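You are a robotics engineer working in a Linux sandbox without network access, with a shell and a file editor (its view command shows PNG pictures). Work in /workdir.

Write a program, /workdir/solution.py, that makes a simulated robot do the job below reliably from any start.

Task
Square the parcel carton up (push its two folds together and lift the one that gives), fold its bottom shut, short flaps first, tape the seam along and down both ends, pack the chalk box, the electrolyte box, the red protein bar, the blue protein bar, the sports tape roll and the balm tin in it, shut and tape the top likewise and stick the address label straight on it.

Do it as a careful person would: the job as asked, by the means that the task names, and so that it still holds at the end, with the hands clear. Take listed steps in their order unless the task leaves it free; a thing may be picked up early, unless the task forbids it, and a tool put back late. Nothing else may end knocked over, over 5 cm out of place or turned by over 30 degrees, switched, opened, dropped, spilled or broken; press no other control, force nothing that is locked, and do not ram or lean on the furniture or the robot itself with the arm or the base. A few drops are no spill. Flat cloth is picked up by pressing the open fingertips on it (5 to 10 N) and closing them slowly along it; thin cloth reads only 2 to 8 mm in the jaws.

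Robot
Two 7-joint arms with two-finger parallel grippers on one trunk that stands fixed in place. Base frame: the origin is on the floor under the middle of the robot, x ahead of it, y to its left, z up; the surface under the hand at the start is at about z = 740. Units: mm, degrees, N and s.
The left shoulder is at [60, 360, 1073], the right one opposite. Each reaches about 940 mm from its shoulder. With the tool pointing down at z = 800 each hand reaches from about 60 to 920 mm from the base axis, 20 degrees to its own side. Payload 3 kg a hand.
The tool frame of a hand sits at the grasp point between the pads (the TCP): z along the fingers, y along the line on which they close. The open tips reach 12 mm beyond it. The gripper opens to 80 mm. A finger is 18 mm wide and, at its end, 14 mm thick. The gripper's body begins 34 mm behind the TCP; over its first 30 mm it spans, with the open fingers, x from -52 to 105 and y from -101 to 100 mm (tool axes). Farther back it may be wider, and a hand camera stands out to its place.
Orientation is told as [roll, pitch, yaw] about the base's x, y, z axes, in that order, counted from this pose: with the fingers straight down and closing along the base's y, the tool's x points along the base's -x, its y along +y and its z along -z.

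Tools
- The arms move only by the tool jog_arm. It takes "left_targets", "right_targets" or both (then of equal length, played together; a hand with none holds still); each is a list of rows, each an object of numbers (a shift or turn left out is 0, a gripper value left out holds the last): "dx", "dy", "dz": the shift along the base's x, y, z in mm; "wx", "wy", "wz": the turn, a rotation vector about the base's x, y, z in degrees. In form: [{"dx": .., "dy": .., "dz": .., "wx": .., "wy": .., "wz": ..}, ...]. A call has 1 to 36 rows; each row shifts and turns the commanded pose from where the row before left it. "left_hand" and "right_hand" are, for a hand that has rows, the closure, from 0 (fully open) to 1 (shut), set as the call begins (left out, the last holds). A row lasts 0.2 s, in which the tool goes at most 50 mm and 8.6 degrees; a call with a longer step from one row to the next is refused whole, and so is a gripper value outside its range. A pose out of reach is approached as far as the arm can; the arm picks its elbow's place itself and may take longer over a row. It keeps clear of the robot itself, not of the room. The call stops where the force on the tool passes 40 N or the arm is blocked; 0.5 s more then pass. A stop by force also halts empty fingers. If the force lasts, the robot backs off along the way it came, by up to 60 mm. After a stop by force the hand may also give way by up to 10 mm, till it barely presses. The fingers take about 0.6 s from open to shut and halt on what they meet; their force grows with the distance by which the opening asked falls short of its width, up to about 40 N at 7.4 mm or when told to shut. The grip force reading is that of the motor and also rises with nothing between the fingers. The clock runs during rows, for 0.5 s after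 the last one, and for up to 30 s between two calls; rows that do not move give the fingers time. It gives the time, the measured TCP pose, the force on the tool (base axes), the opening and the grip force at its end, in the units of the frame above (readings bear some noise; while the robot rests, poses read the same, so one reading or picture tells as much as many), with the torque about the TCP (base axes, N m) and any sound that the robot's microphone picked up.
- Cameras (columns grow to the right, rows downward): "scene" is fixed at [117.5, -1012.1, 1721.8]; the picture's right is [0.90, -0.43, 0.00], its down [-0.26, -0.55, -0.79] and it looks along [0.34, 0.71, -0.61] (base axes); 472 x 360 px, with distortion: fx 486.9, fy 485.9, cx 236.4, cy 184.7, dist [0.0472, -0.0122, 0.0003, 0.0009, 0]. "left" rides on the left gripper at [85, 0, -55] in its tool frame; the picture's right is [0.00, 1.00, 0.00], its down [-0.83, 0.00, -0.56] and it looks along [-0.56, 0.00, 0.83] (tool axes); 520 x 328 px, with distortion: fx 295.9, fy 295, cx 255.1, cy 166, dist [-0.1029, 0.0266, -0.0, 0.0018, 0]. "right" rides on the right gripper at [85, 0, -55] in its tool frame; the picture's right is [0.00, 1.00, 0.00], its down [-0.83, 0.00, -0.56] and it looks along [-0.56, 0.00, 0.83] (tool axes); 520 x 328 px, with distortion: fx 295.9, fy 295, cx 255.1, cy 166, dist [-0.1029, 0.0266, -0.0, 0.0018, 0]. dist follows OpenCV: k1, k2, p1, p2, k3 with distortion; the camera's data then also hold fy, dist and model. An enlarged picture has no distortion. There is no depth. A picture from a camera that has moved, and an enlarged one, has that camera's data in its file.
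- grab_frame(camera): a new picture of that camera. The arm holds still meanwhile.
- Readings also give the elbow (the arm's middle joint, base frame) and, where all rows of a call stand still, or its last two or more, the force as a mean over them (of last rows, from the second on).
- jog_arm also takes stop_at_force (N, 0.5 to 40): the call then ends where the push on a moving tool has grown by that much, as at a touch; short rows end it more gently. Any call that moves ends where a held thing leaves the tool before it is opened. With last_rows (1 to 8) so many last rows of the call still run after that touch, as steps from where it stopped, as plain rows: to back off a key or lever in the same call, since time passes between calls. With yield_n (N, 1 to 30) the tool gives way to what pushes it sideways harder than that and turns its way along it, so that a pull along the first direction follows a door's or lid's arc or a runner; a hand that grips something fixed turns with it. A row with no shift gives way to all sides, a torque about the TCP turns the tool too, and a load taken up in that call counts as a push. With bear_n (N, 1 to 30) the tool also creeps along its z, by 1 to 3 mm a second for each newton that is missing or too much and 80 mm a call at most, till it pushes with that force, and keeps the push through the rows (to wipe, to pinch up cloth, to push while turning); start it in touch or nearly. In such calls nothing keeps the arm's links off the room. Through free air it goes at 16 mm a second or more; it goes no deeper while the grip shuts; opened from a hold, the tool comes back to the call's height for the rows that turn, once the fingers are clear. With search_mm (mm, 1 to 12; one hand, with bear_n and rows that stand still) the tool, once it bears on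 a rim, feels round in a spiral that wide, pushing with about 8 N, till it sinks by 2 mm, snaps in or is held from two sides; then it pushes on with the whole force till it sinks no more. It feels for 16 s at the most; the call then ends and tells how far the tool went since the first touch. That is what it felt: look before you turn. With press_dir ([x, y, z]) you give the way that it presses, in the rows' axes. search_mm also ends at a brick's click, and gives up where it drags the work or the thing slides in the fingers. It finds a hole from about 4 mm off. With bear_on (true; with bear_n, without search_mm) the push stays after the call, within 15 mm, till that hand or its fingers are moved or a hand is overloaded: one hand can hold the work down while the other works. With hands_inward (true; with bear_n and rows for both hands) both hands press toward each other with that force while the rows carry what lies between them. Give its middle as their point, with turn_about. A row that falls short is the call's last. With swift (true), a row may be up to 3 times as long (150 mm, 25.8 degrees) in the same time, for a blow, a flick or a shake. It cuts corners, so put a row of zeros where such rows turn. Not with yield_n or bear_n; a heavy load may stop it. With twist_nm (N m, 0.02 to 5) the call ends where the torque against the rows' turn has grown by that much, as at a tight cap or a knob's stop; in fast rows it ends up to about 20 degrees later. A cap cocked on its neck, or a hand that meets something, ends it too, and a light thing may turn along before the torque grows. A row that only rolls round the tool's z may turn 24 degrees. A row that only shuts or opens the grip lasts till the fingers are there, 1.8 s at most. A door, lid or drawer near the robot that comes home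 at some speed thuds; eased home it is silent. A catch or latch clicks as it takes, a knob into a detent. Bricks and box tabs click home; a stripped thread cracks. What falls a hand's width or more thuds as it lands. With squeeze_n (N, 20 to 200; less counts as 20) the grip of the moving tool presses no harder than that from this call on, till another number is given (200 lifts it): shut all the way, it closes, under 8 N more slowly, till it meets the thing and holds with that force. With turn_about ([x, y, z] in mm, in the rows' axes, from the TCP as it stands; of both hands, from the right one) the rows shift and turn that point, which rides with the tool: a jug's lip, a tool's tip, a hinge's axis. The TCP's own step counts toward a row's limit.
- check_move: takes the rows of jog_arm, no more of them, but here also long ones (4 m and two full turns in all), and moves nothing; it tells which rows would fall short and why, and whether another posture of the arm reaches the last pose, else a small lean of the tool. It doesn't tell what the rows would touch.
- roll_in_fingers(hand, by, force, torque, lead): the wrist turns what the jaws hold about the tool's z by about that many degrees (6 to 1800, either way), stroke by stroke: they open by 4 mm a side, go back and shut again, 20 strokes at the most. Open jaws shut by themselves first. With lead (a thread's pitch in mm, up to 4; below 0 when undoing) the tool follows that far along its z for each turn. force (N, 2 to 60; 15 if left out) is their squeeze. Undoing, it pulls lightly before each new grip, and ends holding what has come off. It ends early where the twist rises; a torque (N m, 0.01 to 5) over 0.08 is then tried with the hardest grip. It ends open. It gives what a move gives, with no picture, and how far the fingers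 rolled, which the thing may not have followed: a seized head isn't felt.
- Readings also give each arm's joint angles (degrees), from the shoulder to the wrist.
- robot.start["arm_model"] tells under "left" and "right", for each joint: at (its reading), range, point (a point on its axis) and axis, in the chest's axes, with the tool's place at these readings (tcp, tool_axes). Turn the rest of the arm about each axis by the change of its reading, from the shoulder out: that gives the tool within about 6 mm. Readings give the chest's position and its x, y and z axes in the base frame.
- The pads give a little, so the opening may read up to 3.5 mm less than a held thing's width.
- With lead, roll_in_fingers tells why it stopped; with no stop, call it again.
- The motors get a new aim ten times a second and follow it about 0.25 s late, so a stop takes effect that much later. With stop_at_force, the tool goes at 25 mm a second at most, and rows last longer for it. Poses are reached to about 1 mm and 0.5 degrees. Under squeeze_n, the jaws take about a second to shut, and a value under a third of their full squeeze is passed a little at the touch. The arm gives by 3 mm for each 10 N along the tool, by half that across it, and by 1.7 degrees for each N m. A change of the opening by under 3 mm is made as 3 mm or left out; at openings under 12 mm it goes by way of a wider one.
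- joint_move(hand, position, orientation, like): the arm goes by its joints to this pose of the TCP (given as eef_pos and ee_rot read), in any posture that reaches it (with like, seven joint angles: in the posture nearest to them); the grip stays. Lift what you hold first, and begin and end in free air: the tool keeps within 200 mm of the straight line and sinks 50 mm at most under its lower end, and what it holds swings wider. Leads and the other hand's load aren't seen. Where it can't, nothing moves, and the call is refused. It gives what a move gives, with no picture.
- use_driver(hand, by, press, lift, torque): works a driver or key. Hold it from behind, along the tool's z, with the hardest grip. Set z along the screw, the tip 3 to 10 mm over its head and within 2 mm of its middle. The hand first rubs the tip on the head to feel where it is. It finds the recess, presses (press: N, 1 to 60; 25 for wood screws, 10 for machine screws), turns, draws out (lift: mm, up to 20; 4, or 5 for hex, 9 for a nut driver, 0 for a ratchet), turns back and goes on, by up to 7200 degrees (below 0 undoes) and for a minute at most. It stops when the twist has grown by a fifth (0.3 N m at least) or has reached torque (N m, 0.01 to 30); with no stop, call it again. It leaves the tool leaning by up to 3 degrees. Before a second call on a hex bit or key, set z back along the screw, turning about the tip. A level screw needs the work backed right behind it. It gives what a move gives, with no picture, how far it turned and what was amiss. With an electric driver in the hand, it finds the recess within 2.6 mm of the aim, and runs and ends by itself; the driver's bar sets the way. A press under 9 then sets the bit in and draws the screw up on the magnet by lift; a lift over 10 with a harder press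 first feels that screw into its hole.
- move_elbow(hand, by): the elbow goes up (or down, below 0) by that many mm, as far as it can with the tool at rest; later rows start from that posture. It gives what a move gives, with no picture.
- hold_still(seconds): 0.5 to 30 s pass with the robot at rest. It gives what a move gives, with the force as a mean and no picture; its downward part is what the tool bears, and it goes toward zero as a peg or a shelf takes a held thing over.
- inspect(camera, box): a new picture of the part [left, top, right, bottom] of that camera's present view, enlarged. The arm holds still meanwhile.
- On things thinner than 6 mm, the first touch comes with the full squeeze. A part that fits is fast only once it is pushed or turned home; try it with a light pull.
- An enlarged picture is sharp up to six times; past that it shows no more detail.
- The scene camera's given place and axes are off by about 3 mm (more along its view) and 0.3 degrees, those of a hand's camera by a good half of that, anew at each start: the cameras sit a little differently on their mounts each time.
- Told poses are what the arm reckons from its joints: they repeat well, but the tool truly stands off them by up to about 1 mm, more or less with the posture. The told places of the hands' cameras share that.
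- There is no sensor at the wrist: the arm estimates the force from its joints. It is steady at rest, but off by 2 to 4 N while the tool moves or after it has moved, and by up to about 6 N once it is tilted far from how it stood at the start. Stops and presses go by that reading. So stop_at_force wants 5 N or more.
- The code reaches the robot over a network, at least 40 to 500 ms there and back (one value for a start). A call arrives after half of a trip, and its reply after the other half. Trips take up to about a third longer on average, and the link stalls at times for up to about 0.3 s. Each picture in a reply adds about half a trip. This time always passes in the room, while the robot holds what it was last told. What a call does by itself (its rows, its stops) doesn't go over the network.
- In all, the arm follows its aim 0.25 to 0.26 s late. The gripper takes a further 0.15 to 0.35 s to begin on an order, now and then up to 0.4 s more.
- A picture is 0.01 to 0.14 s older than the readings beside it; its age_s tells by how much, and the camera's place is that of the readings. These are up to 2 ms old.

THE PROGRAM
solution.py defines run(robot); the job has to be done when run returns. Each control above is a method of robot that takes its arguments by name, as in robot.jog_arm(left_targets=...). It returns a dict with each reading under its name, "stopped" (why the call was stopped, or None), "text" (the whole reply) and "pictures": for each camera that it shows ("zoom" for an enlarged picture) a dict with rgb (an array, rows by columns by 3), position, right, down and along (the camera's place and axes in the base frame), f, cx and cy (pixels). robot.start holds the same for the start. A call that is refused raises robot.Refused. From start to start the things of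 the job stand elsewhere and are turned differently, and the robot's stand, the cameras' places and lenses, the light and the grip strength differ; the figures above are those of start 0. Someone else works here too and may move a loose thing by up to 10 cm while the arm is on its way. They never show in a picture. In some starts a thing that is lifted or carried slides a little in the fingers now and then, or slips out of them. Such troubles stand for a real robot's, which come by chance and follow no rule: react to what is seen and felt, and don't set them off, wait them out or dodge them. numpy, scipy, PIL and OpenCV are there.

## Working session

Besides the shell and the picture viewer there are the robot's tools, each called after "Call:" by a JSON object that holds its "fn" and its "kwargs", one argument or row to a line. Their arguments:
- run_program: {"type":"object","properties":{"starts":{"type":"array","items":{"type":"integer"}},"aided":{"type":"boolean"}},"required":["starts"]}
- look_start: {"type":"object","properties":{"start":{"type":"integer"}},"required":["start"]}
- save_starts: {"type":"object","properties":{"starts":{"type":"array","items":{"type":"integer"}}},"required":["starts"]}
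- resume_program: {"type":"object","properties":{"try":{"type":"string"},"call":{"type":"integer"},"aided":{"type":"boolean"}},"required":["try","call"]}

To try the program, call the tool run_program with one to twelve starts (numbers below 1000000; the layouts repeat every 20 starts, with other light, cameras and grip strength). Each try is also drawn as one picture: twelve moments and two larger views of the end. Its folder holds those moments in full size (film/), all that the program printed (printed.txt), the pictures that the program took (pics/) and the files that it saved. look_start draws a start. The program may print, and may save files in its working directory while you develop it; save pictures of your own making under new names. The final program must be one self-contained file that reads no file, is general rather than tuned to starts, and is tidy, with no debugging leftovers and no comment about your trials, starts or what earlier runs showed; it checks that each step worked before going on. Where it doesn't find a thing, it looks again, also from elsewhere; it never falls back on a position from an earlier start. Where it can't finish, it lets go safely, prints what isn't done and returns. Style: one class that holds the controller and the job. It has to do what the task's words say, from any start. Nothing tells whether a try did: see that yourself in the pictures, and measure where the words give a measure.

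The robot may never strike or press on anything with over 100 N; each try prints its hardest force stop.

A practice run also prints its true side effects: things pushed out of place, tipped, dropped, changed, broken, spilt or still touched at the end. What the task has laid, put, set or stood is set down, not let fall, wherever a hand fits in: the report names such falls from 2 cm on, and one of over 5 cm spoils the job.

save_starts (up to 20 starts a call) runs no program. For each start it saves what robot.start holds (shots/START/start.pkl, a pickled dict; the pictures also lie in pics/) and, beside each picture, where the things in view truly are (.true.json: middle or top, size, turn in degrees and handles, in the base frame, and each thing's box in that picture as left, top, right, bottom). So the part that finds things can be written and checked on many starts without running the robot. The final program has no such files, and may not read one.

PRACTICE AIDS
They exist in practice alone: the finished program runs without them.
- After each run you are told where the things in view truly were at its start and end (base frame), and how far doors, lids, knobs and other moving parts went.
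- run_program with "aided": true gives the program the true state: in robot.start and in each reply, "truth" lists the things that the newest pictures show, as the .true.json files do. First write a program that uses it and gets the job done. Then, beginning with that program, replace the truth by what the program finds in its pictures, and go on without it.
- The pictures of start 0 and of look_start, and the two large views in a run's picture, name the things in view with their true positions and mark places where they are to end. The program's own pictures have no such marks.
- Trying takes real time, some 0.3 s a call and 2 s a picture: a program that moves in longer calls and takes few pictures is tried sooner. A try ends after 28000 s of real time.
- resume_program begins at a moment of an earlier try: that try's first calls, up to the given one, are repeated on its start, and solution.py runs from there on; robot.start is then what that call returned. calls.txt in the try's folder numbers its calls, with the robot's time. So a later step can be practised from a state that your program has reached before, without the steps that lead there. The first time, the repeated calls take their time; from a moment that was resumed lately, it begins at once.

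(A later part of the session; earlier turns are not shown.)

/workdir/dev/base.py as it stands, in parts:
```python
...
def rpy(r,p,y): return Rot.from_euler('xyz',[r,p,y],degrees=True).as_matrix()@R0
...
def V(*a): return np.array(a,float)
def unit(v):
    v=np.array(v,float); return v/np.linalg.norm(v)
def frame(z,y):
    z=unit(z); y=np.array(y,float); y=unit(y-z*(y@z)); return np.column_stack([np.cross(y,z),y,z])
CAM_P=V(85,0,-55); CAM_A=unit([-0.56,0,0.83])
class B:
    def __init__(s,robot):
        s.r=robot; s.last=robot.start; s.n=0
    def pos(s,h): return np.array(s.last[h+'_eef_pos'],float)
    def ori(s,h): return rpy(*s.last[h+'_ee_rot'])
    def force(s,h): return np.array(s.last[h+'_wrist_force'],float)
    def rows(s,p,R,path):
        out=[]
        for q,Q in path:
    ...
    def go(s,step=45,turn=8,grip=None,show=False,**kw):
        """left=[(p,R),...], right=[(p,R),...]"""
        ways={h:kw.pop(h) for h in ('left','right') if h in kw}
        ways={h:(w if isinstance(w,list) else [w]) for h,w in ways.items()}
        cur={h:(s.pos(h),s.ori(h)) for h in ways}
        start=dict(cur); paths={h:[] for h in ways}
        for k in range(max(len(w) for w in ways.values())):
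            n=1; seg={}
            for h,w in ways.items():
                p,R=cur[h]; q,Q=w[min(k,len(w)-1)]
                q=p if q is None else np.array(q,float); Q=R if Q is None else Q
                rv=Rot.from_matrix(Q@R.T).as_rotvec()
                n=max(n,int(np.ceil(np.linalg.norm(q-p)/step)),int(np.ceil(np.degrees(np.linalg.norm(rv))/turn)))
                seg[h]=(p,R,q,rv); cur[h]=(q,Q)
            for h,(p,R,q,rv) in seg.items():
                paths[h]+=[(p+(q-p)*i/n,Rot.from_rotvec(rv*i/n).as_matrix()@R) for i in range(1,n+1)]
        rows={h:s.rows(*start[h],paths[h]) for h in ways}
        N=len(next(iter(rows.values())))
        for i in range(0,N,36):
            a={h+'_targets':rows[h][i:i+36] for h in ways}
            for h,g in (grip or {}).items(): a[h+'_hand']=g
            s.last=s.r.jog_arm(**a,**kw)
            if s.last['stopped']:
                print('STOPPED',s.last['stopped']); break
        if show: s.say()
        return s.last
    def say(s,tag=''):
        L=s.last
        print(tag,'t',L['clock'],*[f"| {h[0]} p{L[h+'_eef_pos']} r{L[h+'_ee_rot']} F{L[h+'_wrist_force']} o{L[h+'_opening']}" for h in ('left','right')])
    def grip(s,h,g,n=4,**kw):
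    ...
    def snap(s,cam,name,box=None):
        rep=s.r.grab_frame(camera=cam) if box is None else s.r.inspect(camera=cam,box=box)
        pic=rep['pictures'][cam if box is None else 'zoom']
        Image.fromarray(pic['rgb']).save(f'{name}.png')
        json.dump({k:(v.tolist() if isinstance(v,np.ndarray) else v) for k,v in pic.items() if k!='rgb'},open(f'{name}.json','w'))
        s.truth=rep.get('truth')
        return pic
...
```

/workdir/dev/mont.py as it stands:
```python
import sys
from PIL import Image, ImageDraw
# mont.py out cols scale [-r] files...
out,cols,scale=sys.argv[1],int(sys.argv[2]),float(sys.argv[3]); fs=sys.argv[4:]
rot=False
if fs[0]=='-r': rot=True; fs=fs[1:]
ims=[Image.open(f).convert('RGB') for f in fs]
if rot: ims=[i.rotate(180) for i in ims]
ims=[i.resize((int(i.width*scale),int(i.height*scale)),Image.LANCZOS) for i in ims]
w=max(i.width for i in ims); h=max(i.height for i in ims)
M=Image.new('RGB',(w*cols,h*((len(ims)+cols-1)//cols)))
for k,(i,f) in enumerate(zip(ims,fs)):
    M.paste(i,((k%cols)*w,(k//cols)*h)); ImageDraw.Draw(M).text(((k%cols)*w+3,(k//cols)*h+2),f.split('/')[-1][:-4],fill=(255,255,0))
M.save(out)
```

Call:
{"fn": "run_program", "kwargs": {
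  "starts": [19],
  "aided": true
}}

```text
start 19: the program ran to its end; ended at 114 s after 51 calls; force stops 2, the hardest at 44 N; side effects: none; picture: runs/005_start19/film.png
truly, at the start (base frame, mm): parcel carton middle [531.0, 112.0, 742.0], turned -79.0 degrees; chalk box middle [749.0, 205.0, 757.0], turned -147.0 degrees; parcel carton inside top [488.0, 103.0, 828.0], turned -79.0 degrees; electrolyte box middle [423.0, 409.0, 753.0], turned 93.0 degrees; red protein bar middle [402.0, 268.0, 749.0], turned -124.0 degrees; blue protein bar middle [639.0, 383.0, 749.0], turned -178.0 degrees; sports tape roll middle [336.0, 393.0, 752.0], turned -133.0 degrees; balm tin middle [533.0, 442.0, 751.0], turned 87.0 degrees; address label middle [655.0, -490.0, 815.0], turned -85.0 degrees; parcel carton back wall middle [565.0, -55.0, 752.0], turned to 178.0 degrees (shut 90.0, open 0.0); parcel carton back top flap middle [657.0, -36.0, 752.0], turned to 0.0 degrees (shut 90.0, open 0.0); parcel carton right wall middle [572.0, -89.0, 745.0], turned to 2.0 degrees (shut 90.0, open 0.0); parcel carton right top flap middle [660.0, -71.0, 745.0], turned to -0.0 degrees (shut 90.0, open 0.0); parcel carton back bottom flap middle [473.0, -73.0, 752.0], turned to 0.0 degrees (shut 90.0, open 0.0); parcel carton right bottom flap middle [483.0, -107.0, 745.0], turned to -0.0 degrees (shut 90.0, open 0.0); leaflet middle [839.0, -98.0, 873.0], turned -92.0 degrees
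truly, at the end (base frame, mm): parcel carton inside top [488.0, 103.0, 828.0], turned -79.0 degrees; electrolyte box middle [423.0, 409.0, 753.0], turned 93.0 degrees; red protein bar middle [402.0, 268.0, 749.0], turned -124.0 degrees; blue protein bar middle [639.0, 383.0, 749.0], turned -178.0 degrees; sports tape roll middle [336.0, 393.0, 752.0], turned -133.0 degrees; balm tin middle [533.0, 442.0, 751.0], turned 87.0 degrees; address label middle [655.0, -490.0, 815.0], turned -85.0 degrees; whisk ball middle [498.0, -728.0, 757.0], turned -90.0 degrees; label feeder middle [681.0, -488.0, 777.0], turned -85.0 degrees; whisk ball middle [498.0, -803.0, 757.0], turned -90.0 degrees; green shaker cup middle [613.0, -778.0, 817.0], turned -90.0 degrees; red tape gun middle [545.0, -326.0, 769.0], turned -4.0 degrees; blue shaker cup middle [703.0, -733.0, 817.0], turned -90.0 degrees; whisk ball middle [498.0, -878.0, 757.0], turned -90.0 degrees; red shaker cup middle [713.0, -828.0, 817.0], turned -90.0 degrees; parcel carton left wall middle [524.0, 146.0, 749.0], turned to 2.0 degrees (shut 90.0, open 0.0)
truly, parts that move: parcel carton back wall turns from 90 (shut) to 0 (open) degrees: 178 at the start, 178 to 178 on the way, 178 at the end; parcel carton back top flap turns from 90 (shut) to 0 (open) degrees: 0 at the start, 0 to 0 on the way, 0 at the end; parcel carton right wall turns from 90 (shut) to 0 (open) degrees: 2 at the start, 2 to 2 on the way, 2 at the end; parcel carton right top flap turns from 90 (shut) to 0 (open) degrees: -0 at the start, -0 to -0 on the way, -0 at the end; parcel carton back bottom flap turns from 90 (shut) to 0 (open) degrees: 0 at the start, 0 to 0 on the way, 0 at the end; parcel carton right bottom flap turns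 from 90 (shut) to 0 (open) degrees: -0 at the start, -0 to -0 on the way, -0 at the end; parcel carton front bottom flap turns from 90 (shut) to 0 (open) degrees: 0 at the start, 0 to 0 on the way, 0 at the end; parcel carton left wall turns from 90 (shut) to 0 (open) degrees: 2 at the start, 2 to 2 on the way, 2 at the end
0.27] 0.0
STOPPED stopped in row 8 (right hand): the force on the tool changed by as much as was asked; the commanded pose now lies on the row's line, as far along as the tool got
(0, -70, 0) z 78.9 [0.3, -69.8, 0.0] [-0.5, 0.9, 1.3] [0.09, -0.02, -0.28] 0.0
STOPPED stopped in row 16 (right hand): the force on the tool changed by as much as was asked; the commanded pose now lies on the row's line, as far along as the tool got
(0, 20, 0) z 43.6 [0.0, 19.8, 0.1] [-1.6, 0.2, -1.8] [0.18, 0.07, -0.18] 0.0
STOPPED stopped in row 21 (right hand): the force on the tool changed by as much as was asked; the commanded pose now lies on the row's line, as far along as the tool got
(0, 35, 0) z 15.2 [0.0, 35.1, 0.0] [-0.3, 1.7, -1.6] [-0.09, 0.17, -0.09] 0.0
STOPPED stopped in row 21 (right hand): the force on the tool changed by as much as was asked; the commanded pose now lies on the row's line, as far along as the tool got
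(0, 50, 0) z 14.7 [0.2, 50.1, 0.3] [0.3, -0.6, 0.4] [0.09, 0.23, -0.22] 0.0
STOPPED stopped in row 20 (right hand): the force on the tool changed by as much as was asked; the commanded pose now lies on the row's line, as far along as the tool got
(0, 60, 0) z 22.9 [0.0, 60.1, 0.1] [-1.7, -0.8, 1.3] [0.12, -0.13, -0.3] 0.0
STOPPED stopped in row 22 (right hand): the force on the tool changed by as much as was asked; the commanded pose now lies on the row's line, as far along as the tool got
(15, 0, 0) z 15.8 [15.1, 0.3, -0.1] [-1.3, 0.0, 1.6] [0.04, -0.16, -0.13] 0.0
STOPPED stopped in row 21 (right hand): the force on the tool changed by as much as was asked; the commanded pose now lies on the row's line, as far along as the tool got
(25, 0, 0) z 17.4 [24.8, -0.1, 0.1] [-2.5, 0.5, -0.3] [-0.05, -0.2, -0.29] 0.0
STOPPED stopped in row 20 (right hand): the force on the tool changed by as much as was asked; the commanded pose now lies on the row's line, as far along as the tool got
(35, 0, 0) z 24.7 [34.7, 0.1, 0.0] [-2.4, 0.9, -0.9] [-0.14, -0.3, -0.17] 0.0
STOPPED stopped in row 21 (right hand): the force on the tool changed by as much as was asked; the commanded pose now lies on the row's line, as far along as the tool got
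(-25, 0, 0) z 17.2 [-24.9, 0.4, 0.2] [-0.2, 0.4, -0.1] [-0.16, -0.03, -0.01] 0.0
STOPPED stopped in row 19 (right hand): the force on the tool passed its limit at 40 N (the readings are from after the stop); the commanded pose is now the measured one
(-35, 0, 0) z 24.5 [-34.8, 0.0, -0.2] [1.1, 0.6, 0.4] [-0.01, 0.21, -0.07] 0.0
```

```bash
cd /workdir/runs/005_start19; grep -v "^STOPPED stopped in row .* as much as was asked" printed.txt | cut -c1-200; python3 ../../dev/mont.py /tmp/a.png 3 1.2 -r h0.png h1.png h2.png h0z.png h1z.png
```

```text
 t 3.4 | l p[540.1, 266.2, 1160.3] r[0.1, -56.1, -90.3] F[0.1, -0.6, -0.8] o80.2 | r p[560.7, -60.4, 1049.9] r[0.0, 0.0, 0.0] F[-0.9, 3.0, -0.8] o80.2
STOPPED stopped in row 22 (right hand): the force on the tool passed its limit at 44 N (the readings are from after the stop); the commanded pose is now the measured one
(0, 0, 0) z 12.5 [0.0, 0.2, 0.2] [-1.9, -0.6, 0.9] [-0.03, -0.17, -0.12] 8.7
(0, -30, 0) z 15.2 [0.0, -30.1, 0.0] [-1.2, 0.9, -0.8] [-0.04, -0.19, -0.05] 0.0
(0, -45, 0) z 32.0 [-0.2, -44.5, 0.0] [-1.1, 2.7, 0.1] [-0.06, -0.03, -0.33] 0.0
(0, -60, 0) z 59.9 [0.1, -59.9, -0.2] [-0.4, 1.5, -0.2] [-0.08, -0.03, -0.27] 0.0
(0, -70, 0) z 78.9 [0.3, -69.8, 0.0] [-0.5, 0.9, 1.3] [0.09, -0.02, -0.28] 0.0
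(0, 20, 0) z 43.6 [0.0, 19.8, 0.1] [-1.6, 0.2, -1.8] [0.18, 0.07, -0.18] 0.0
(0, 35, 0) z 15.2 [0.0, 35.1, 0.0] [-0.3, 1.7, -1.6] [-0.09, 0.17, -0.09] 0.0
(0, 50, 0) z 14.7 [0.2, 50.1, 0.3] [0.3, -0.6, 0.4] [0.09, 0.23, -0.22] 0.0
(0, 60, 0) z 22.9 [0.0, 60.1, 0.1] [-1.7, -0.8, 1.3] [0.12, -0.13, -0.3] 0.0
(15, 0, 0) z 15.8 [15.1, 0.3, -0.1] [-1.3, 0.0, 1.6] [0.04, -0.16, -0.13] 0.0
(25, 0, 0) z 17.4 [24.8, -0.1, 0.1] [-2.5, 0.5, -0.3] [-0.05, -0.2, -0.29] 0.0
(35, 0, 0) z 24.7 [34.7, 0.1, 0.0] [-2.4, 0.9, -0.9] [-0.14, -0.3, -0.17] 0.0
(-25, 0, 0) z 17.2 [-24.9, 0.4, 0.2] [-0.2, 0.4, -0.1] [-0.16, -0.03, -0.01] 0.0
STOPPED stopped in row 19 (right hand): the force on the tool passed its limit at 40 N (the readings are from after the stop); the commanded pose is now the measured one
(-35, 0, 0) z 24.5 [-34.8, 0.0, -0.2] [1.1, 0.6, 0.4] [-0.01, 0.21, -0.07] 0.0
```

View /tmp/a.png

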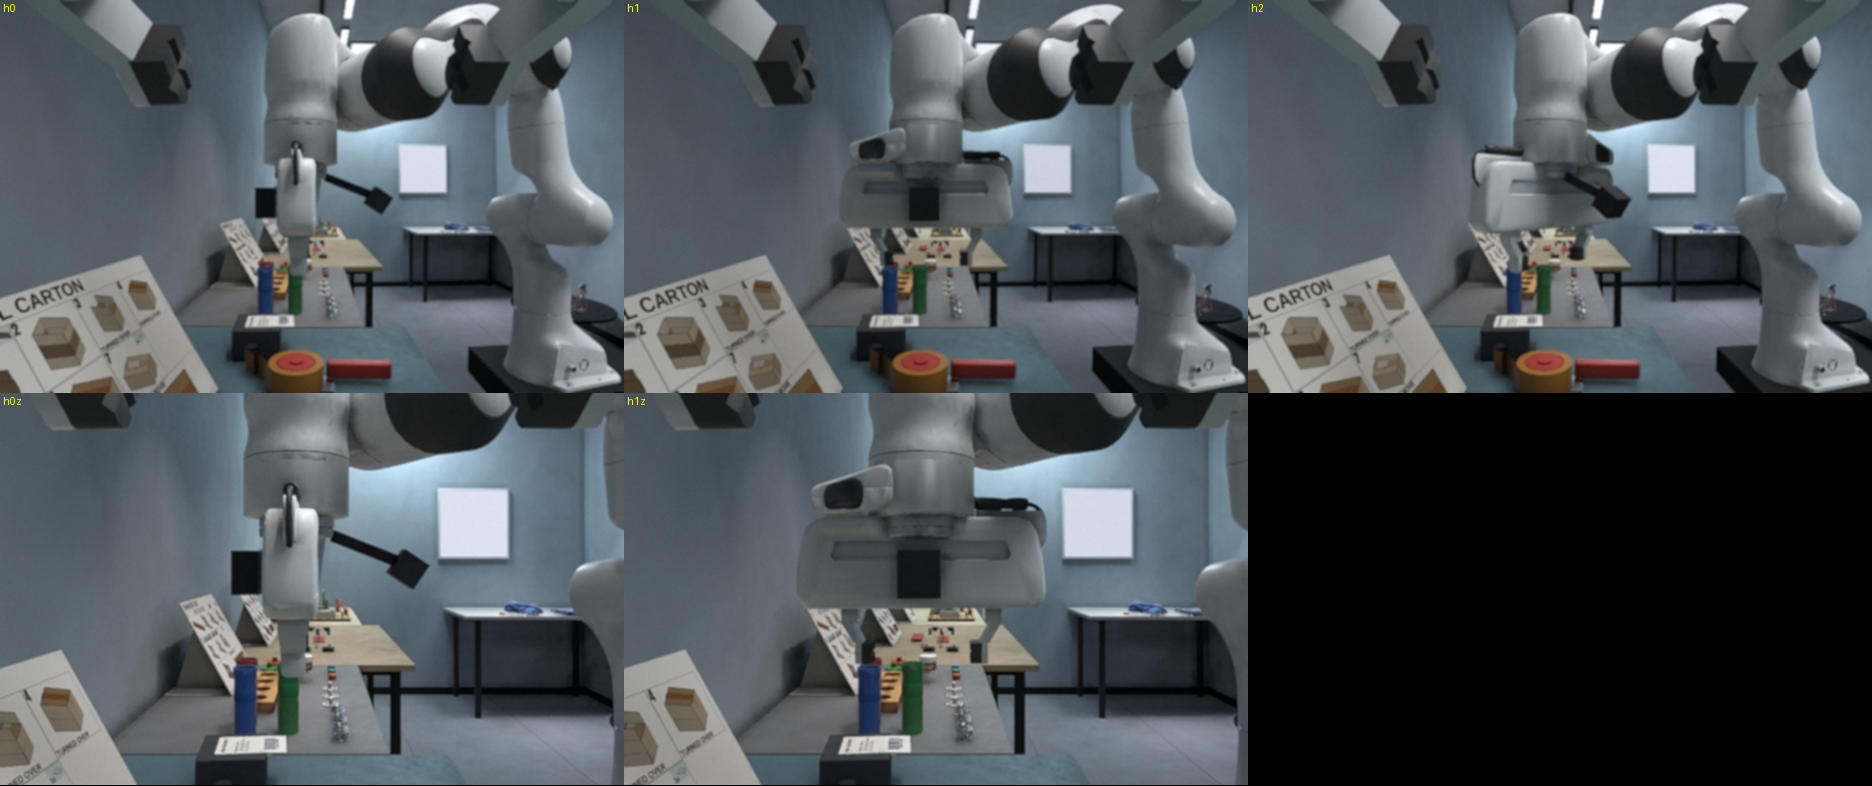

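```bash
cd /workdir
cat >> dev/base.py <<'EOF'
    def state(s,tag='',cam='scene',save=None):
        rep=s.r.grab_frame(camera=cam)
        if save: Image.fromarray(rep['pictures'][cam]['rgb']).save(save+'.png')
        s.T={t['name']:t for t in rep.get('truth',[])}
        if tag is None: return s.T
        c=s.T.get('parcel carton',{})
        ang={''.join(w[0] for w in n.split()[2:]) if not n.startswith('parcel carton b') else 'k'+''.join(w[0] for w in n.split()[3:]):t['now'] for n,t in s.T.items() if 'now' in t}
        f=lambda h: np.round(s.force(h),0).astype(int).tolist()
        print(tag,'c',c.get('centre'),c.get('yaw'),c.get('tilt'),' '.join(f'{k}={v:.0f}' for k,v in sorted(ang.items())),'FL',f('left'),'FR',f('right'))
        return s.T
Z=V(0,0,1)
def lean(toward,deg,cam_out=True):
    """fingers down, leaning so that the tips point `toward` by deg; y_tool horizontal; camera on the far (cam_out) or near side"""
    t=unit(toward); z=-Z*np.cos(np.radians(deg))+t*np.sin(np.radians(deg))
    y=np.cross(Z,t)
    return frame(z,y if cam_out else -y)
EOF
cat > dev/e1.py <<'EOF'
def run(robot):
    b=B(robot)
    c=V(531,112,740); e=V(np.cos(np.radians(-79)),np.sin(np.radians(-79)),0); a=np.cross(Z,e)
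    A=c-120*e; Bp=c+120*e; C=c+290*e
    RL=lean(e,30); RR=lean(-e,10)
    print(RL.round(2),RR.round(2))
    pL=A-e*20+Z*16.5; pR=C+e*22+Z*14.5
    b.go(left=(pL+Z*150,RL),right=(pR+Z*150,RR),grip={'left':0.3,'right':0.5},show=True)
    b.go(left=(pL+Z*15,RL),right=(pR+Z*15,RR))
    b.go(left=(pL,RL),right=(pR,RR),step=4,show=True)
    b.go(left=(pL+e*5,RL),step=2)
    b.state('down',save='s0')
    b.go(right=(pR-e*20,RR),step=1,stop_at_force=7,show=True)
    b.state('touch',save='s1')
    p0=b.pos('right')
    def pt(th):
        t=np.radians(th); t0=np.radians(2)
        return p0+e*(170*(np.cos(t)-np.cos(t0))-2.5)+Z*170*(np.sin(t)-np.sin(t0))
    prev=2
    for th in [5,10,20,30,45,60,75,85]:
        b.go(right=[(pt(x),RR) for x in np.arange(prev+1,th+0.1,1.0 if th<=10 else 1.0)[::1 if th<=10 else 3].tolist()+[th]])
        prev=th
        b.state(f'th{th}',save=f'a{th:03d}')
    b.go(right=[(pt(x),RR) for x in (80,70,60,50,40)])
    b.state('back',save='b')
    b.go(right=(b.pos('right')+e*30+Z*100,RR))
    b.state('off',save='b2')
    b.last=robot.hold_still(seconds=10)
    b.state('later')
EOF
cat dev/base.py dev/e1.py > solution.py; python3 - <<'EOF'
import re
s=open('/workdir/dev/base.py').read()
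print(s[-1300:][:200])
EOF
```

```text
h')
        return pic
    def aim(s,h,target,along,dist,right=(0,1,0)):
        """tool pose so that the hand camera looks along `along` at target"""
        C=frame(along,right); Ct=frame(CAM_A,[0,1
```

Call:
{"fn": "run_program", "kwargs": {
  "starts": [19],
  "aided": true
}}

```text
start 19: the program ran to its end; ended at 42 s after 29 calls; force stops 0; side effects: none; picture: runs/006_start19/film.png
truly, at the start (base frame, mm): parcel carton middle [531.0, 112.0, 742.0], turned -79.0 degrees; chalk box middle [749.0, 205.0, 757.0], turned -147.0 degrees; parcel carton inside top [488.0, 103.0, 828.0], turned -79.0 degrees; electrolyte box middle [423.0, 409.0, 753.0], turned 93.0 degrees; red protein bar middle [402.0, 268.0, 749.0], turned -124.0 degrees; blue protein bar middle [639.0, 383.0, 749.0], turned -178.0 degrees; sports tape roll middle [336.0, 393.0, 752.0], turned -133.0 degrees; balm tin middle [533.0, 442.0, 751.0], turned 87.0 degrees; address label middle [655.0, -490.0, 815.0], turned -85.0 degrees; parcel carton back wall middle [565.0, -55.0, 752.0], turned to 178.0 degrees (shut 90.0, open 0.0); parcel carton back top flap middle [657.0, -36.0, 752.0], turned to 0.0 degrees (shut 90.0, open 0.0); parcel carton right wall middle [572.0, -89.0, 745.0], turned to 2.0 degrees (shut 90.0, open 0.0); parcel carton right top flap middle [660.0, -71.0, 745.0], turned to -0.0 degrees (shut 90.0, open 0.0); parcel carton back bottom flap middle [473.0, -73.0, 752.0], turned to 0.0 degrees (shut 90.0, open 0.0); parcel carton right bottom flap middle [483.0, -107.0, 745.0], turned to -0.0 degrees (shut 90.0, open 0.0); leaflet middle [839.0, -98.0, 873.0], turned -92.0 degrees
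truly, at the end (base frame, mm): parcel carton middle [531.0, 112.0, 742.0], turned -79.0 degrees; chalk box middle [749.0, 205.0, 757.0], turned -147.0 degrees; parcel carton inside top [488.0, 103.0, 828.0], turned -79.0 degrees; electrolyte box middle [423.0, 409.0, 753.0], turned 93.0 degrees; red protein bar middle [402.0, 268.0, 749.0], turned -124.0 degrees; blue protein bar middle [639.0, 383.0, 749.0], turned -178.0 degrees; sports tape roll middle [336.0, 393.0, 752.0], turned -133.0 degrees; balm tin middle [533.0, 442.0, 751.0], turned 87.0 degrees; address label middle [655.0, -490.0, 815.0], turned -85.0 degrees; parcel carton left wall middle [524.0, 146.0, 749.0], turned to 2.0 degrees (shut 90.0, open 0.0); parcel carton left top flap middle [612.0, 164.0, 749.0], turned to 0.0 degrees (shut 90.0, open 0.0); parcel carton left bottom flap middle [436.0, 129.0, 749.0], turned to 0.0 degrees (shut 90.0, open 0.0); parcel carton front top flap middle [623.0, 130.0, 742.0], turned to 0.0 degrees (shut 90.0, open 0.0); parcel carton front bottom flap middle [439.0, 93.0, 742.0], turned to 0.0 degrees (shut 90.0, open 0.0); parcel carton right wall middle [572.0, -89.0, 745.0], turned to 2.0 degrees (shut 90.0, open 0.0); red tape gun middle [545.0, -324.0, 769.0], turned -3.0 degrees
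truly, parts that move: parcel carton back wall turns from 90 (shut) to 0 (open) degrees: 178 at the start, 178 to 178 on the way, 178 at the end; parcel carton back top flap turns from 90 (shut) to 0 (open) degrees: 0 at the start, 0 to 0 on the way, 0 at the end; parcel carton right wall turns from 90 (shut) to 0 (open) degrees: 2 at the start, 2 to 2 on the way, 2 at the end; parcel carton right top flap turns from 90 (shut) to 0 (open) degrees: -0 at the start, -0 to -0 on the way, -0 at the end; parcel carton back bottom flap turns from 90 (shut) to 0 (open) degrees: 0 at the start, 0 to 0 on the way, 0 at the end; parcel carton right bottom flap turns from 90 (shut) to 0 (open) degrees: -0 at the start, -0 to -0 on the way, -0 at the end; parcel carton left wall turns from 90 (shut) to 0 (open) degrees: 2 at the start, 2 to 2 on the way, 2 at the end; parcel carton left top flap turns from 90 (shut) to 0 (open) degrees: 0 at the start, 0 to 0 on the way, 0 at the end
[[-0.17  0.98  0.1 ]
 [ 0.85  0.19 -0.49]
 [-0.5  -0.   -0.87]] [[ 0.19 -0.98 -0.03]
 [-0.97 -0.19  0.17]
 [-0.17 -0.   -0.98]]
 t 3.2 | l p[505.0, 249.0, 906.3] r[0.1, -30.1, -79.3] F[-0.3, -0.5, -0.4] o55.9 | r p[589.7, -193.9, 904.3] r[0.1, -10.1, 101.2] F[-2.5, 2.8, -1.1] o39.9
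 t 6.2 | l p[504.4, 249.2, 756.1] r[0.0, -30.0, -78.8] F[0.5, -0.1, -0.6] o55.9 | r p[591.7, -195.4, 758.7] r[-0.2, -8.0, 100.7] F[-2.4, 1.2, 11.1] o39.9
down c [531.0, 112.0, 742.0] -79.0 0 ftf=0 kw=178 lbf=0 ltf=0 lw=2 rbf=-0 FL [0, 0, -2] FR [-2, 1, 10]
STOPPED stopped in row 13 (right hand): the force on the tool changed by as much as was asked; the commanded pose now lies on the row's line, as far along as the tool got
 t 10.9 | l p[505.6, 245.4, 756.6] r[-0.1, -30.0, -79.2] F[-0.7, -0.5, -1.3] o55.9 | r p[591.4, -187.6, 758.9] r[-0.2, -8.1, 101.1] F[0.3, 0.6, 4.5] o39.9
touch c [531.0, 112.0, 742.0] -79.0 0 kbf=0 kw=178 lbf=0 ltf=0 lw=2 rbf=-0 FL [-1, 0, -1] FR [0, 1, 4]
th5 c [531.0, 112.0, 742.0] -79.0 0 kbf=0 kw=178 lbf=0 ltf=0 lw=2 rbf=-0 FL [-1, -1, -1] FR [-1, 0, -2]
th10 c [531.0, 112.0, 742.0] -79.0 0 kw=178 lbf=0 ltf=0 lw=2 rbf=-0 rw=2 FL [-1, -1, -2] FR [-2, -1, 0]
th20 c [531.0, 112.0, 742.0] -79.0 0 kw=178 lbf=0 ltf=0 lw=2 rbf=-0 rw=2 FL [-1, -1, -1] FR [0, 0, 0]
th30 c [531.0, 112.0, 742.0] -79.0 0 ftf=0 kw=178 lbf=0 ltf=0 lw=2 rbf=-0 rw=2 FL [-1, -1, -1] FR [0, 1, -1]
th45 c [531.0, 112.0, 742.0] -79.0 0 kw=178 lbf=0 ltf=0 lw=2 rbf=-0 rtf=-0 rw=2 FL [-1, 0, -1] FR [-2, 1, -2]
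th60 c [531.0, 112.0, 742.0] -79.0 0 fbf=0 ftf=0 kw=178 lbf=0 ltf=0 lw=2 rw=2 FL [0, 0, -1] FR [1, 1, 0]
th75 c [531.0, 112.0, 742.0] -79.0 0 fbf=0 ftf=0 kw=178 lbf=0 ltf=0 lw=2 rw=2 FL [0, 0, -1] FR [-2, 1, 0]
th85 c [531.0, 112.0, 742.0] -79.0 0 fbf=0 ftf=0 kw=178 lbf=0 ltf=0 lw=2 rw=2 FL [0, 0, -1] FR [-2, 0, -1]
back c [531.0, 112.0, 742.0] -79.0 0 kw=178 lbf=0 ltf=0 lw=2 rbf=-0 rtf=-0 rw=2 FL [0, 0, -1] FR [-1, 1, 0]
off c [531.0, 112.0, 742.0] -79.0 0 fbf=0 ftf=0 lbf=0 ltf=0 lw=2 rw=2 FL [1, 0, 0] FR [1, 1, 0]
later c [531.0, 112.0, 742.0] -79.0 0 fbf=0 ftf=0 lbf=0 ltf=0 lw=2 rw=2 FL [0, 0, 0] FR [0, 1, 0]
```

```bash
cd /workdir && sed -i "s/RR=lean(-e,10)/RR=rpy(0,0,-65)/; s/print(RL.round(2),RR.round(2))//; s/'right':0.5}/'right':1.0}/; s/pR=C+e\*22+Z\*14.5/pR=C+e*25+Z*13.5/" dev/e1.py && cat dev/base.py dev/e1.py > solution.py
```

```text
(no output)
```

Call:
{"fn": "run_program", "kwargs": {
  "starts": [19],
  "aided": true
}}

```text
start 19: the program ran to its end; ended at 43 s after 29 calls; force stops 1, the hardest at 49 N; side effects: starter left is still touched; picture: runs/007_start19/film.png
truly, at the start (base frame, mm): parcel carton middle [531.0, 112.0, 742.0], turned -79.0 degrees; chalk box middle [749.0, 205.0, 757.0], turned -147.0 degrees; parcel carton inside top [488.0, 103.0, 828.0], turned -79.0 degrees; electrolyte box middle [423.0, 409.0, 753.0], turned 93.0 degrees; red protein bar middle [402.0, 268.0, 749.0], turned -124.0 degrees; blue protein bar middle [639.0, 383.0, 749.0], turned -178.0 degrees; sports tape roll middle [336.0, 393.0, 752.0], turned -133.0 degrees; balm tin middle [533.0, 442.0, 751.0], turned 87.0 degrees; address label middle [655.0, -490.0, 815.0], turned -85.0 degrees; parcel carton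 back wall middle [565.0, -55.0, 752.0], turned to 178.0 degrees (shut 90.0, open 0.0); parcel carton back top flap middle [657.0, -36.0, 752.0], turned to 0.0 degrees (shut 90.0, open 0.0); parcel carton right wall middle [572.0, -89.0, 745.0], turned to 2.0 degrees (shut 90.0, open 0.0); parcel carton right top flap middle [660.0, -71.0, 745.0], turned to -0.0 degrees (shut 90.0, open 0.0); parcel carton back bottom flap middle [473.0, -73.0, 752.0], turned to 0.0 degrees (shut 90.0, open 0.0); parcel carton right bottom flap middle [483.0, -107.0, 745.0], turned to -0.0 degrees (shut 90.0, open 0.0); leaflet middle [839.0, -98.0, 873.0], turned -92.0 degrees
truly, at the end (base frame, mm): parcel carton middle [526.0, 144.0, 742.0], turned -78.0 degrees; chalk box middle [749.0, 205.0, 757.0], turned -147.0 degrees; parcel carton inside top [482.0, 135.0, 828.0], turned -78.0 degrees; electrolyte box middle [423.0, 409.0, 753.0], turned 93.0 degrees; red protein bar middle [401.0, 282.0, 749.0], turned -131.0 degrees; blue protein bar middle [639.0, 383.0, 749.0], turned -178.0 degrees; sports tape roll middle [336.0, 393.0, 752.0], turned -133.0 degrees; balm tin middle [533.0, 442.0, 751.0], turned 87.0 degrees; address label middle [655.0, -490.0, 815.0], turned -85.0 degrees; parcel carton left wall middle [519.0, 178.0, 749.0], turned to 2.0 degrees (shut 90.0, open 0.0); parcel carton left top flap middle [607.0, 197.0, 748.0], turned to 0.1 degrees (shut 90.0, open 0.0); parcel carton left bottom flap middle [430.0, 160.0, 748.0], turned to 0.1 degrees (shut 90.0, open 0.0); parcel carton front top flap middle [618.0, 163.0, 742.0], turned to 0.0 degrees (shut 90.0, open 0.0); parcel carton front bottom flap middle [434.0, 125.0, 742.0], turned to 0.0 degrees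 (shut 90.0, open 0.0); parcel carton right wall middle [567.0, -57.0, 745.0], turned to 2.0 degrees (shut 90.0, open 0.0); red tape gun middle [545.0, -326.0, 769.0], turned -4.0 degrees
truly, parts that move: parcel carton back wall turns from 90 (shut) to 0 (open) degrees: 178 at the start, 177.9 to 178 on the way, 178 at the end; parcel carton back top flap turns from 90 (shut) to 0 (open) degrees: 0 at the start, 0 to 0 on the way, 0 at the end; parcel carton right wall turns from 90 (shut) to 0 (open) degrees: 2 at the start, 2 to 2 on the way, 2 at the end; parcel carton right top flap turns from 90 (shut) to 0 (open) degrees: -0 at the start, -0 to -0 on the way, -0 at the end; parcel carton back bottom flap turns from 90 (shut) to 0 (open) degrees: 0 at the start, 0 to 0 on the way, 0 at the end; parcel carton right bottom flap turns from 90 (shut) to 0 (open) degrees: -0 at the start, -0 to -0 on the way, -0 at the end; parcel carton left wall turns from 90 (shut) to 0 (open) degrees: 2 at the start, 2 to 2.1 on the way, 2 at the end; parcel carton left top flap turns from 90 (shut) to 0 (open) degrees: 0 at the start, 0 to 0.1 on the way, 0.1 at the end
 t 2.8 | l p[504.1, 249.0, 906.5] r[-0.1, -30.0, -79.1] F[-0.8, -0.4, -2.0] o55.9 | r p[591.0, -197.2, 904.2] r[0.2, 0.3, -65.1] F[-1.9, 1.2, 1.0] o0.0
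 t 5.7 | l p[503.8, 249.5, 756.1] r[-0.1, -30.0, -78.9] F[0.1, -0.6, -0.6] o55.9 | r p[590.6, -197.2, 753.9] r[-0.1, 0.0, -65.0] F[-0.6, -0.8, -0.3] o0.0
down c [531.0, 112.0, 742.0] -79.0 0 ftf=0 kw=178 lbf=0 ltf=0 lw=2 rbf=-0 FL [1, -1, -2] FR [0, -1, 0]
 t 12.2 | l p[505.7, 244.5, 756.1] r[-0.1, -30.0, -78.9] F[1.0, -0.8, -0.9] o55.9 | r p[586.1, -178.2, 753.3] r[-0.1, 0.0, -65.0] F[0.4, 0.1, 0.6] o0.0
touch c [530.0, 118.0, 742.0] -79.0 0 ftf=0 kw=178 lbf=0 ltf=0 lw=2 rbf=-0 FL [1, -1, -1] FR [0, 0, 1]
th5 c [530.0, 120.0, 744.0] -79.0 1 ftf=0 kw=178 lbf=0 ltf=0 lw=2 rbf=-0 FL [1, 1, 0] FR [-1, -3, 0]
th10 c [530.0, 121.0, 748.0] -79.0 3 ftf=0 kw=178 lbf=0 ltf=0 lw=2 rbf=-0 FL [0, 3, 1] FR [-1, -1, -2]
th20 c [529.0, 124.0, 757.0] -79.0 7 fbf=-0 ftf=-0 kw=178 lbf=0 ltf=0 lw=2 rbf=-0 FL [-1, 6, 3] FR [2, -8, 1]
th30 c [528.0, 130.0, 765.0] -79.0 11 fbf=-0 ftf=-0 kw=178 lbf=0 ltf=0 lw=2 rbf=-0 FL [-3, 13, 5] FR [3, -17, 4]
th45 c [526.0, 144.0, 778.0] -78.0 18 fbf=-0 ftf=-0 kw=178 lbf=0 ltf=0 lw=2 rbf=0 FL [-4, 25, 11] FR [7, -36, 12]
STOPPED stopped in row 2 (right hand): the force on the tool passed its limit at 49 N (the readings are from after the stop); the commanded pose is now the measured one
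th60 c [526.0, 144.0, 742.0] -78.0 0 fbf=0 ftf=0 kw=178 lbf=0 ltf=0 lw=2 rw=2 FL [1, -2, 3] FR [0, 1, -2]
th75 c [526.0, 144.0, 742.0] -78.0 0 fbf=0 ftf=0 kw=178 lbf=0 ltf=0 lw=2 rw=2 FL [1, 0, 5] FR [-2, 1, -1]
th85 c [526.0, 144.0, 742.0] -78.0 0 fbf=0 ftf=0 kw=178 lbf=0 ltf=0 lw=2 rw=2 FL [1, 1, 5] FR [-1, -1, 0]
back c [526.0, 144.0, 742.0] -78.0 0 fbf=0 ftf=0 kw=178 lbf=0 ltf=0 lw=2 rw=2 FL [1, 1, 6] FR [-1, 0, -1]
off c [526.0, 144.0, 742.0] -78.0 0 fbf=0 ftf=0 lbf=0 ltf=0 lw=2 rw=2 FL [0, 1, 6] FR [-2, 1, -1]
later c [526.0, 144.0, 742.0] -78.0 0 fbf=0 ftf=0 lbf=0 ltf=0 lw=2 rw=2 FL [1, 1, 5] FR [-2, 1, -1]
```

```bash
cd /workdir && sed -i "s/f'{k}={v:.0f}'/f'{k}={v:.1f}'/" dev/base.py && cat > dev/e1.py <<'EOF'
def run(robot):
    b=B(robot)
    c=V(531,112,740); e=V(np.cos(np.radians(-79)),np.sin(np.radians(-79)),0); a=np.cross(Z,e)
    A=c-120*e; Bp=c+120*e; C=c+290*e
    RL=lean(e,2); RR=rpy(0,0,-79)
    pL=A-e*18+Z*12.8; pR=C+e*22+Z*13.5
    b.go(left=(pL+Z*150,RL),right=(pR+Z*150,RR),grip={'left':0.3,'right':0.6},show=True)
    b.go(left=(pL+Z*15,RL),right=(pR+Z*15,RR))
    b.go(left=(pL,RL),right=(pR,RR),step=3,show=True)
    b.go(left=(pL+e*6,RL),step=2)
    b.go(right=(pR-e*20,RR),step=1,stop_at_force=7,show=True)
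    b.state('touch',save='s1')
    def rel(h,d,n=2):
        d=d/n
        b.last=robot.jog_arm(**{h+'_targets':[dict(dx=d[0],dy=d[1],dz=d[2])]*n})
    for k in range(7):
        rel('right',-e*1.5)
        b.state(f'push{k}'); b.say()
        if abs(b.force('right')@e)>22: break
    for k in range(8):
        rel('right',Z*3-e*0.15*k)
        b.state(f'lift{k}')
    b.snap('right','r0');b.snap('left','l0')
EOF
cat dev/base.py dev/e1.py > solution.py
```

```text
(no output)
```

Call:
{"fn": "run_program", "kwargs": {
  "starts": [19],
  "aided": true
}}

```text
start 19: the program ran to its end; ended at 33 s after 38 calls; force stops 0; side effects: starter is still touched; starter right is still touched; starter back is still touched; starter left is still touched; picture: runs/008_start19/film.png
truly, at the start (base frame, mm): parcel carton middle [531.0, 112.0, 742.0], turned -79.0 degrees; chalk box middle [749.0, 205.0, 757.0], turned -147.0 degrees; parcel carton inside top [488.0, 103.0, 828.0], turned -79.0 degrees; electrolyte box middle [423.0, 409.0, 753.0], turned 93.0 degrees; red protein bar middle [402.0, 268.0, 749.0], turned -124.0 degrees; blue protein bar middle [639.0, 383.0, 749.0], turned -178.0 degrees; sports tape roll middle [336.0, 393.0, 752.0], turned -133.0 degrees; balm tin middle [533.0, 442.0, 751.0], turned 87.0 degrees; address label middle [655.0, -490.0, 815.0], turned -85.0 degrees; parcel carton back wall middle [565.0, -55.0, 752.0], turned to 178.0 degrees (shut 90.0, open 0.0); parcel carton back top flap middle [657.0, -36.0, 752.0], turned to 0.0 degrees (shut 90.0, open 0.0); parcel carton right wall middle [572.0, -89.0, 745.0], turned to 2.0 degrees (shut 90.0, open 0.0); parcel carton right top flap middle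 [660.0, -71.0, 745.0], turned to -0.0 degrees (shut 90.0, open 0.0); parcel carton back bottom flap middle [473.0, -73.0, 752.0], turned to 0.0 degrees (shut 90.0, open 0.0); parcel carton right bottom flap middle [483.0, -107.0, 745.0], turned to -0.0 degrees (shut 90.0, open 0.0); leaflet middle [839.0, -98.0, 873.0], turned -92.0 degrees
truly, at the end (base frame, mm): parcel carton middle [531.0, 122.0, 748.0], turned -79.0 degrees; parcel carton inside top [487.0, 118.0, 834.0], turned -79.0 degrees; electrolyte box middle [423.0, 409.0, 753.0], turned 93.0 degrees; red protein bar middle [402.0, 268.0, 749.0], turned -124.0 degrees; sports tape roll middle [336.0, 393.0, 752.0], turned -133.0 degrees; address label middle [655.0, -490.0, 815.0], turned -85.0 degrees; parcel carton left wall middle [525.0, 157.0, 753.0], turned to 2.1 degrees (shut 90.0, open 0.0); parcel carton left bottom flap middle [436.0, 140.0, 753.0], turned to 0.0 degrees (shut 90.0, open 0.0); parcel carton back wall middle [563.0, -44.0, 766.0], turned to 177.9 degrees (shut 90.0, open 0.0); parcel carton right bottom flap middle [482.0, -96.0, 761.0], turned to -0.0 degrees (shut 90.0, open 0.0); parcel carton left top flap middle [613.0, 174.0, 753.0], turned to 0.0 degrees (shut 90.0, open 0.0); red tape gun middle [545.0, -326.0, 769.0], turned -4.0 degrees; parcel carton front bottom flap middle [439.0, 105.0, 748.0], turned to 0.0 degrees (shut 90.0, open 0.0); parcel carton back bottom flap middle [471.0, -62.0, 766.0], turned to 0.0 degrees (shut 90.0, open 0.0); parcel carton back top flap middle [656.0, -26.0, 766.0], turned to 0.0 degrees (shut 90.0, open 0.0); parcel carton front top flap middle [624.0, 140.0, 748.0], turned to 0.0 degrees (shut 90.0, open 0.0)
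truly, parts that move: parcel carton back wall turns from 90 (shut) to 0 (open) degrees: 178 at the start, 177.9 to 178 on the way, 177.9 at the end; parcel carton back top flap turns from 90 (shut) to 0 (open) degrees: 0 at the start, 0 to 0 on the way, 0 at the end; parcel carton right wall turns from 90 (shut) to 0 (open) degrees: 2 at the start, 2 to 2 on the way, 2 at the end; parcel carton right top flap turns from 90 (shut) to 0 (open) degrees: -0 at the start, -0 to -0 on the way, -0 at the end; parcel carton back bottom flap turns from 90 (shut) to 0 (open) degrees: 0 at the start, 0 to 0 on the way, 0 at the end; parcel carton right bottom flap turns from 90 (shut) to 0 (open) degrees: -0 at the start, -0 to -0 on the way, -0 at the end; parcel carton left wall turns from 90 (shut) to 0 (open) degrees: 2 at the start, 2 to 2.1 on the way, 2.1 at the end; parcel carton left top flap turns from 90 (shut) to 0 (open) degrees: 0 at the start, 0 to 0 on the way, 0 at the end
0 ltf=0.0 lw=2.0 rbf=-0.0 FL [-3, 6, 3] FR [-1, -10, -1]
 t 15.0 | l p[505.8, 242.9, 753.0] r[0.0, -1.9, -79.2] F[-2.9, 6.5, 2.9] o55.9 | r p[587.0, -176.7, 754.0] r[-0.1, -0.2, -79.2] F[-0.9, -9.6, -0.6] o31.9
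push2 c [532.0, 118.0, 742.0] -79.0 0 fbf=0.0 kw=178.0 lbf=0.0 ltf=0.0 lw=2.0 rbf=-0.0 FL [-3, 7, 4] FR [0, -9, 0]
 t 16.3 | l p[505.7, 243.4, 753.0] r[0.0, -1.9, -79.2] F[-3.0, 7.3, 3.5] o55.9 | r p[586.7, -176.2, 754.0] r[-0.1, -0.2, -79.2] F[-0.4, -9.0, 0.0] o31.9
push3 c [532.0, 118.0, 742.0] -79.0 0 fbf=0.0 kw=178.0 lbf=0.0 ltf=0.0 lw=2.0 rbf=-0.0 FL [-3, 9, 4] FR [0, -10, 1]
 t 17.6 | l p[505.6, 244.1, 752.8] r[0.0, -1.9, -79.2] F[-3.0, 8.7, 4.1] o55.9 | r p[586.8, -175.5, 754.0] r[-0.1, -0.2, -79.2] F[0.4, -9.8, 0.7] o31.9
push4 c [532.0, 119.0, 742.0] -79.0 0 fbf=0.0 kw=178.0 lbf=0.0 ltf=0.0 lw=2.0 rbf=-0.0 FL [-4, 10, 4] FR [2, -12, 0]
 t 18.9 | l p[505.6, 244.7, 752.9] r[0.0, -1.9, -79.2] F[-3.5, 10.3, 3.8] o55.9 | r p[586.7, -175.0, 753.9] r[-0.1, -0.3, -79.2] F[1.6, -11.9, -0.3] o31.9
push5 c [532.0, 120.0, 742.0] -79.0 0 fbf=0.0 kw=178.0 lbf=0.0 ltf=0.0 lw=2.0 rbf=-0.0 FL [-4, 12, 4] FR [2, -14, 1]
 t 20.2 | l p[505.3, 245.6, 752.7] r[0.0, -1.8, -79.2] F[-3.6, 12.5, 4.1] o55.9 | r p[586.6, -173.9, 754.0] r[-0.1, -0.3, -79.2] F[1.9, -14.1, 0.6] o31.9
push6 c [532.0, 120.0, 742.0] -79.0 0 fbf=0.0 kw=178.0 lbf=0.0 ltf=0.0 lw=2.0 rbf=-0.0 FL [-4, 14, 5] FR [2, -16, 2]
 t 21.5 | l p[505.2, 246.1, 752.7] r[0.0, -1.7, -79.1] F[-4.2, 13.9, 5.2] o55.9 | r p[587.0, -173.3, 754.1] r[-0.1, -0.4, -79.2] F[1.5, -16.2, 2.1] o31.9
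lift0 c [532.0, 120.0, 742.0] -79.0 0 fbf=0.0 kw=178.0 lbf=0.0 ltf=0.0 lw=2.0 rbf=-0.0 FL [-4, 14, 4] FR [2, -16, -1]
lift1 c [532.0, 121.0, 743.0] -79.0 1 fbf=0.0 kw=178.0 lbf=0.0 ltf=0.0 lw=2.0 rbf=-0.0 FL [-4, 15, 4] FR [1, -14, -1]
lift2 c [532.0, 121.0, 744.0] -79.0 1 fbf=0.0 kw=178.0 lbf=0.0 ltf=0.0 lw=2.0 rbf=-0.0 FL [-4, 15, 4] FR [1, -14, -2]
lift3 c [532.0, 121.0, 745.0] -79.0 2 fbf=0.0 kw=178.0 lbf=0.0 ltf=0.0 lw=2.0 rbf=-0.0 FL [-5, 15, 4] FR [2, -14, 0]
lift4 c [532.0, 121.0, 746.0] -79.0 2 fbf=0.0 kw=178.0 lbf=0.0 ltf=0.0 lw=2.0 rbf=-0.0 FL [-4, 15, 4] FR [2, -18, 1]
lift5 c [532.0, 121.0, 746.0] -79.0 2 fbf=0.0 kw=177.9 lbf=0.0 ltf=0.0 lw=2.1 rbf=-0.0 FL [-4, 16, 4] FR [0, -16, 0]
lift6 c [532.0, 122.0, 747.0] -79.0 2 fbf=0.0 kw=177.9 lbf=0.0 ltf=0.0 lw=2.1 rbf=-0.0 FL [-4, 17, 4] FR [2, -15, 0]
lift7 c [531.0, 122.0, 748.0] -79.0 3 fbf=0.0 kw=177.9 lbf=0.0 ltf=0.0 lw=2.1 rbf=-0.0 FL [-4, 19, 4] FR [3, -18, 1]
```

```bash
cd /workdir && python3 - <<'EOF'
s=open('dev/base.py').read()
s=s.replace("print(tag,'c'","tag=tag;log(tag,'c'").replace("        print(tag,'t',L","        log(tag,'t',L").replace("print('STOPPED',s.last['stopped'])","log('STOPPED',s.last['stopped'][:90])")
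s=s.replace("class B:","def log(*a):\n    print(*a,file=open('log.txt','a'))\nclass B:")
s=s.replace("    def state(s,","""    def rel(s,h,d,n=2,**kw):
        d=np.array(d)/n
        s.last=s.r.jog_arm(**{h+'_targets':[dict(dx=d[0],dy=d[1],dz=d[2])]*n},**kw)
        if s.last['stopped']: log('STOPPED',s.last['stopped'][:90])
        return s.last['stopped']
    def state(s,""")
open('dev/base.py','w').write(s)
EOF
cat > dev/e1.py <<'EOF'
def run(robot):
    b=B(robot)
    c=V(531,112,740); e=V(np.cos(np.radians(-79)),np.sin(np.radians(-79)),0); a=np.cross(Z,e)
    A=c-120*e; Bp=c+120*e; C=c+290*e
    RL=lean(e,0); RR=rpy(0,0,-79)
    pL=A-e*18+Z*13.2; pR=C+e*22+Z*13.5
    b.go(left=(pL+Z*150,RL),right=(pR+Z*150,RR),grip={'left':0.3,'right':0.6},show=True)
    b.go(left=(pL+Z*15,RL),right=(pR+Z*15,RR))
    b.go(left=(pL,RL),right=(pR,RR),step=3,show=True)
    b.go(left=(pL+e*12,RL),step=2)
    b.go(right=(pR-e*20,RR),step=1,stop_at_force=7,show=True)
    b.state('touch',save='s1')
    for k in range(14):
        b.rel('right',-e*3)
        b.state(f'push{k}'); b.say()
        if np.linalg.norm(b.force('right'))>32: break
    b.snap('right','r0');b.snap('left','l0')
    for k in range(8):
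        if b.rel('right',Z*2): break
        b.state(f'lift{k}')
    b.snap('right','r1');b.snap('left','l1')
EOF
cat dev/base.py dev/e1.py > solution.py
```

```text
(no output)
```

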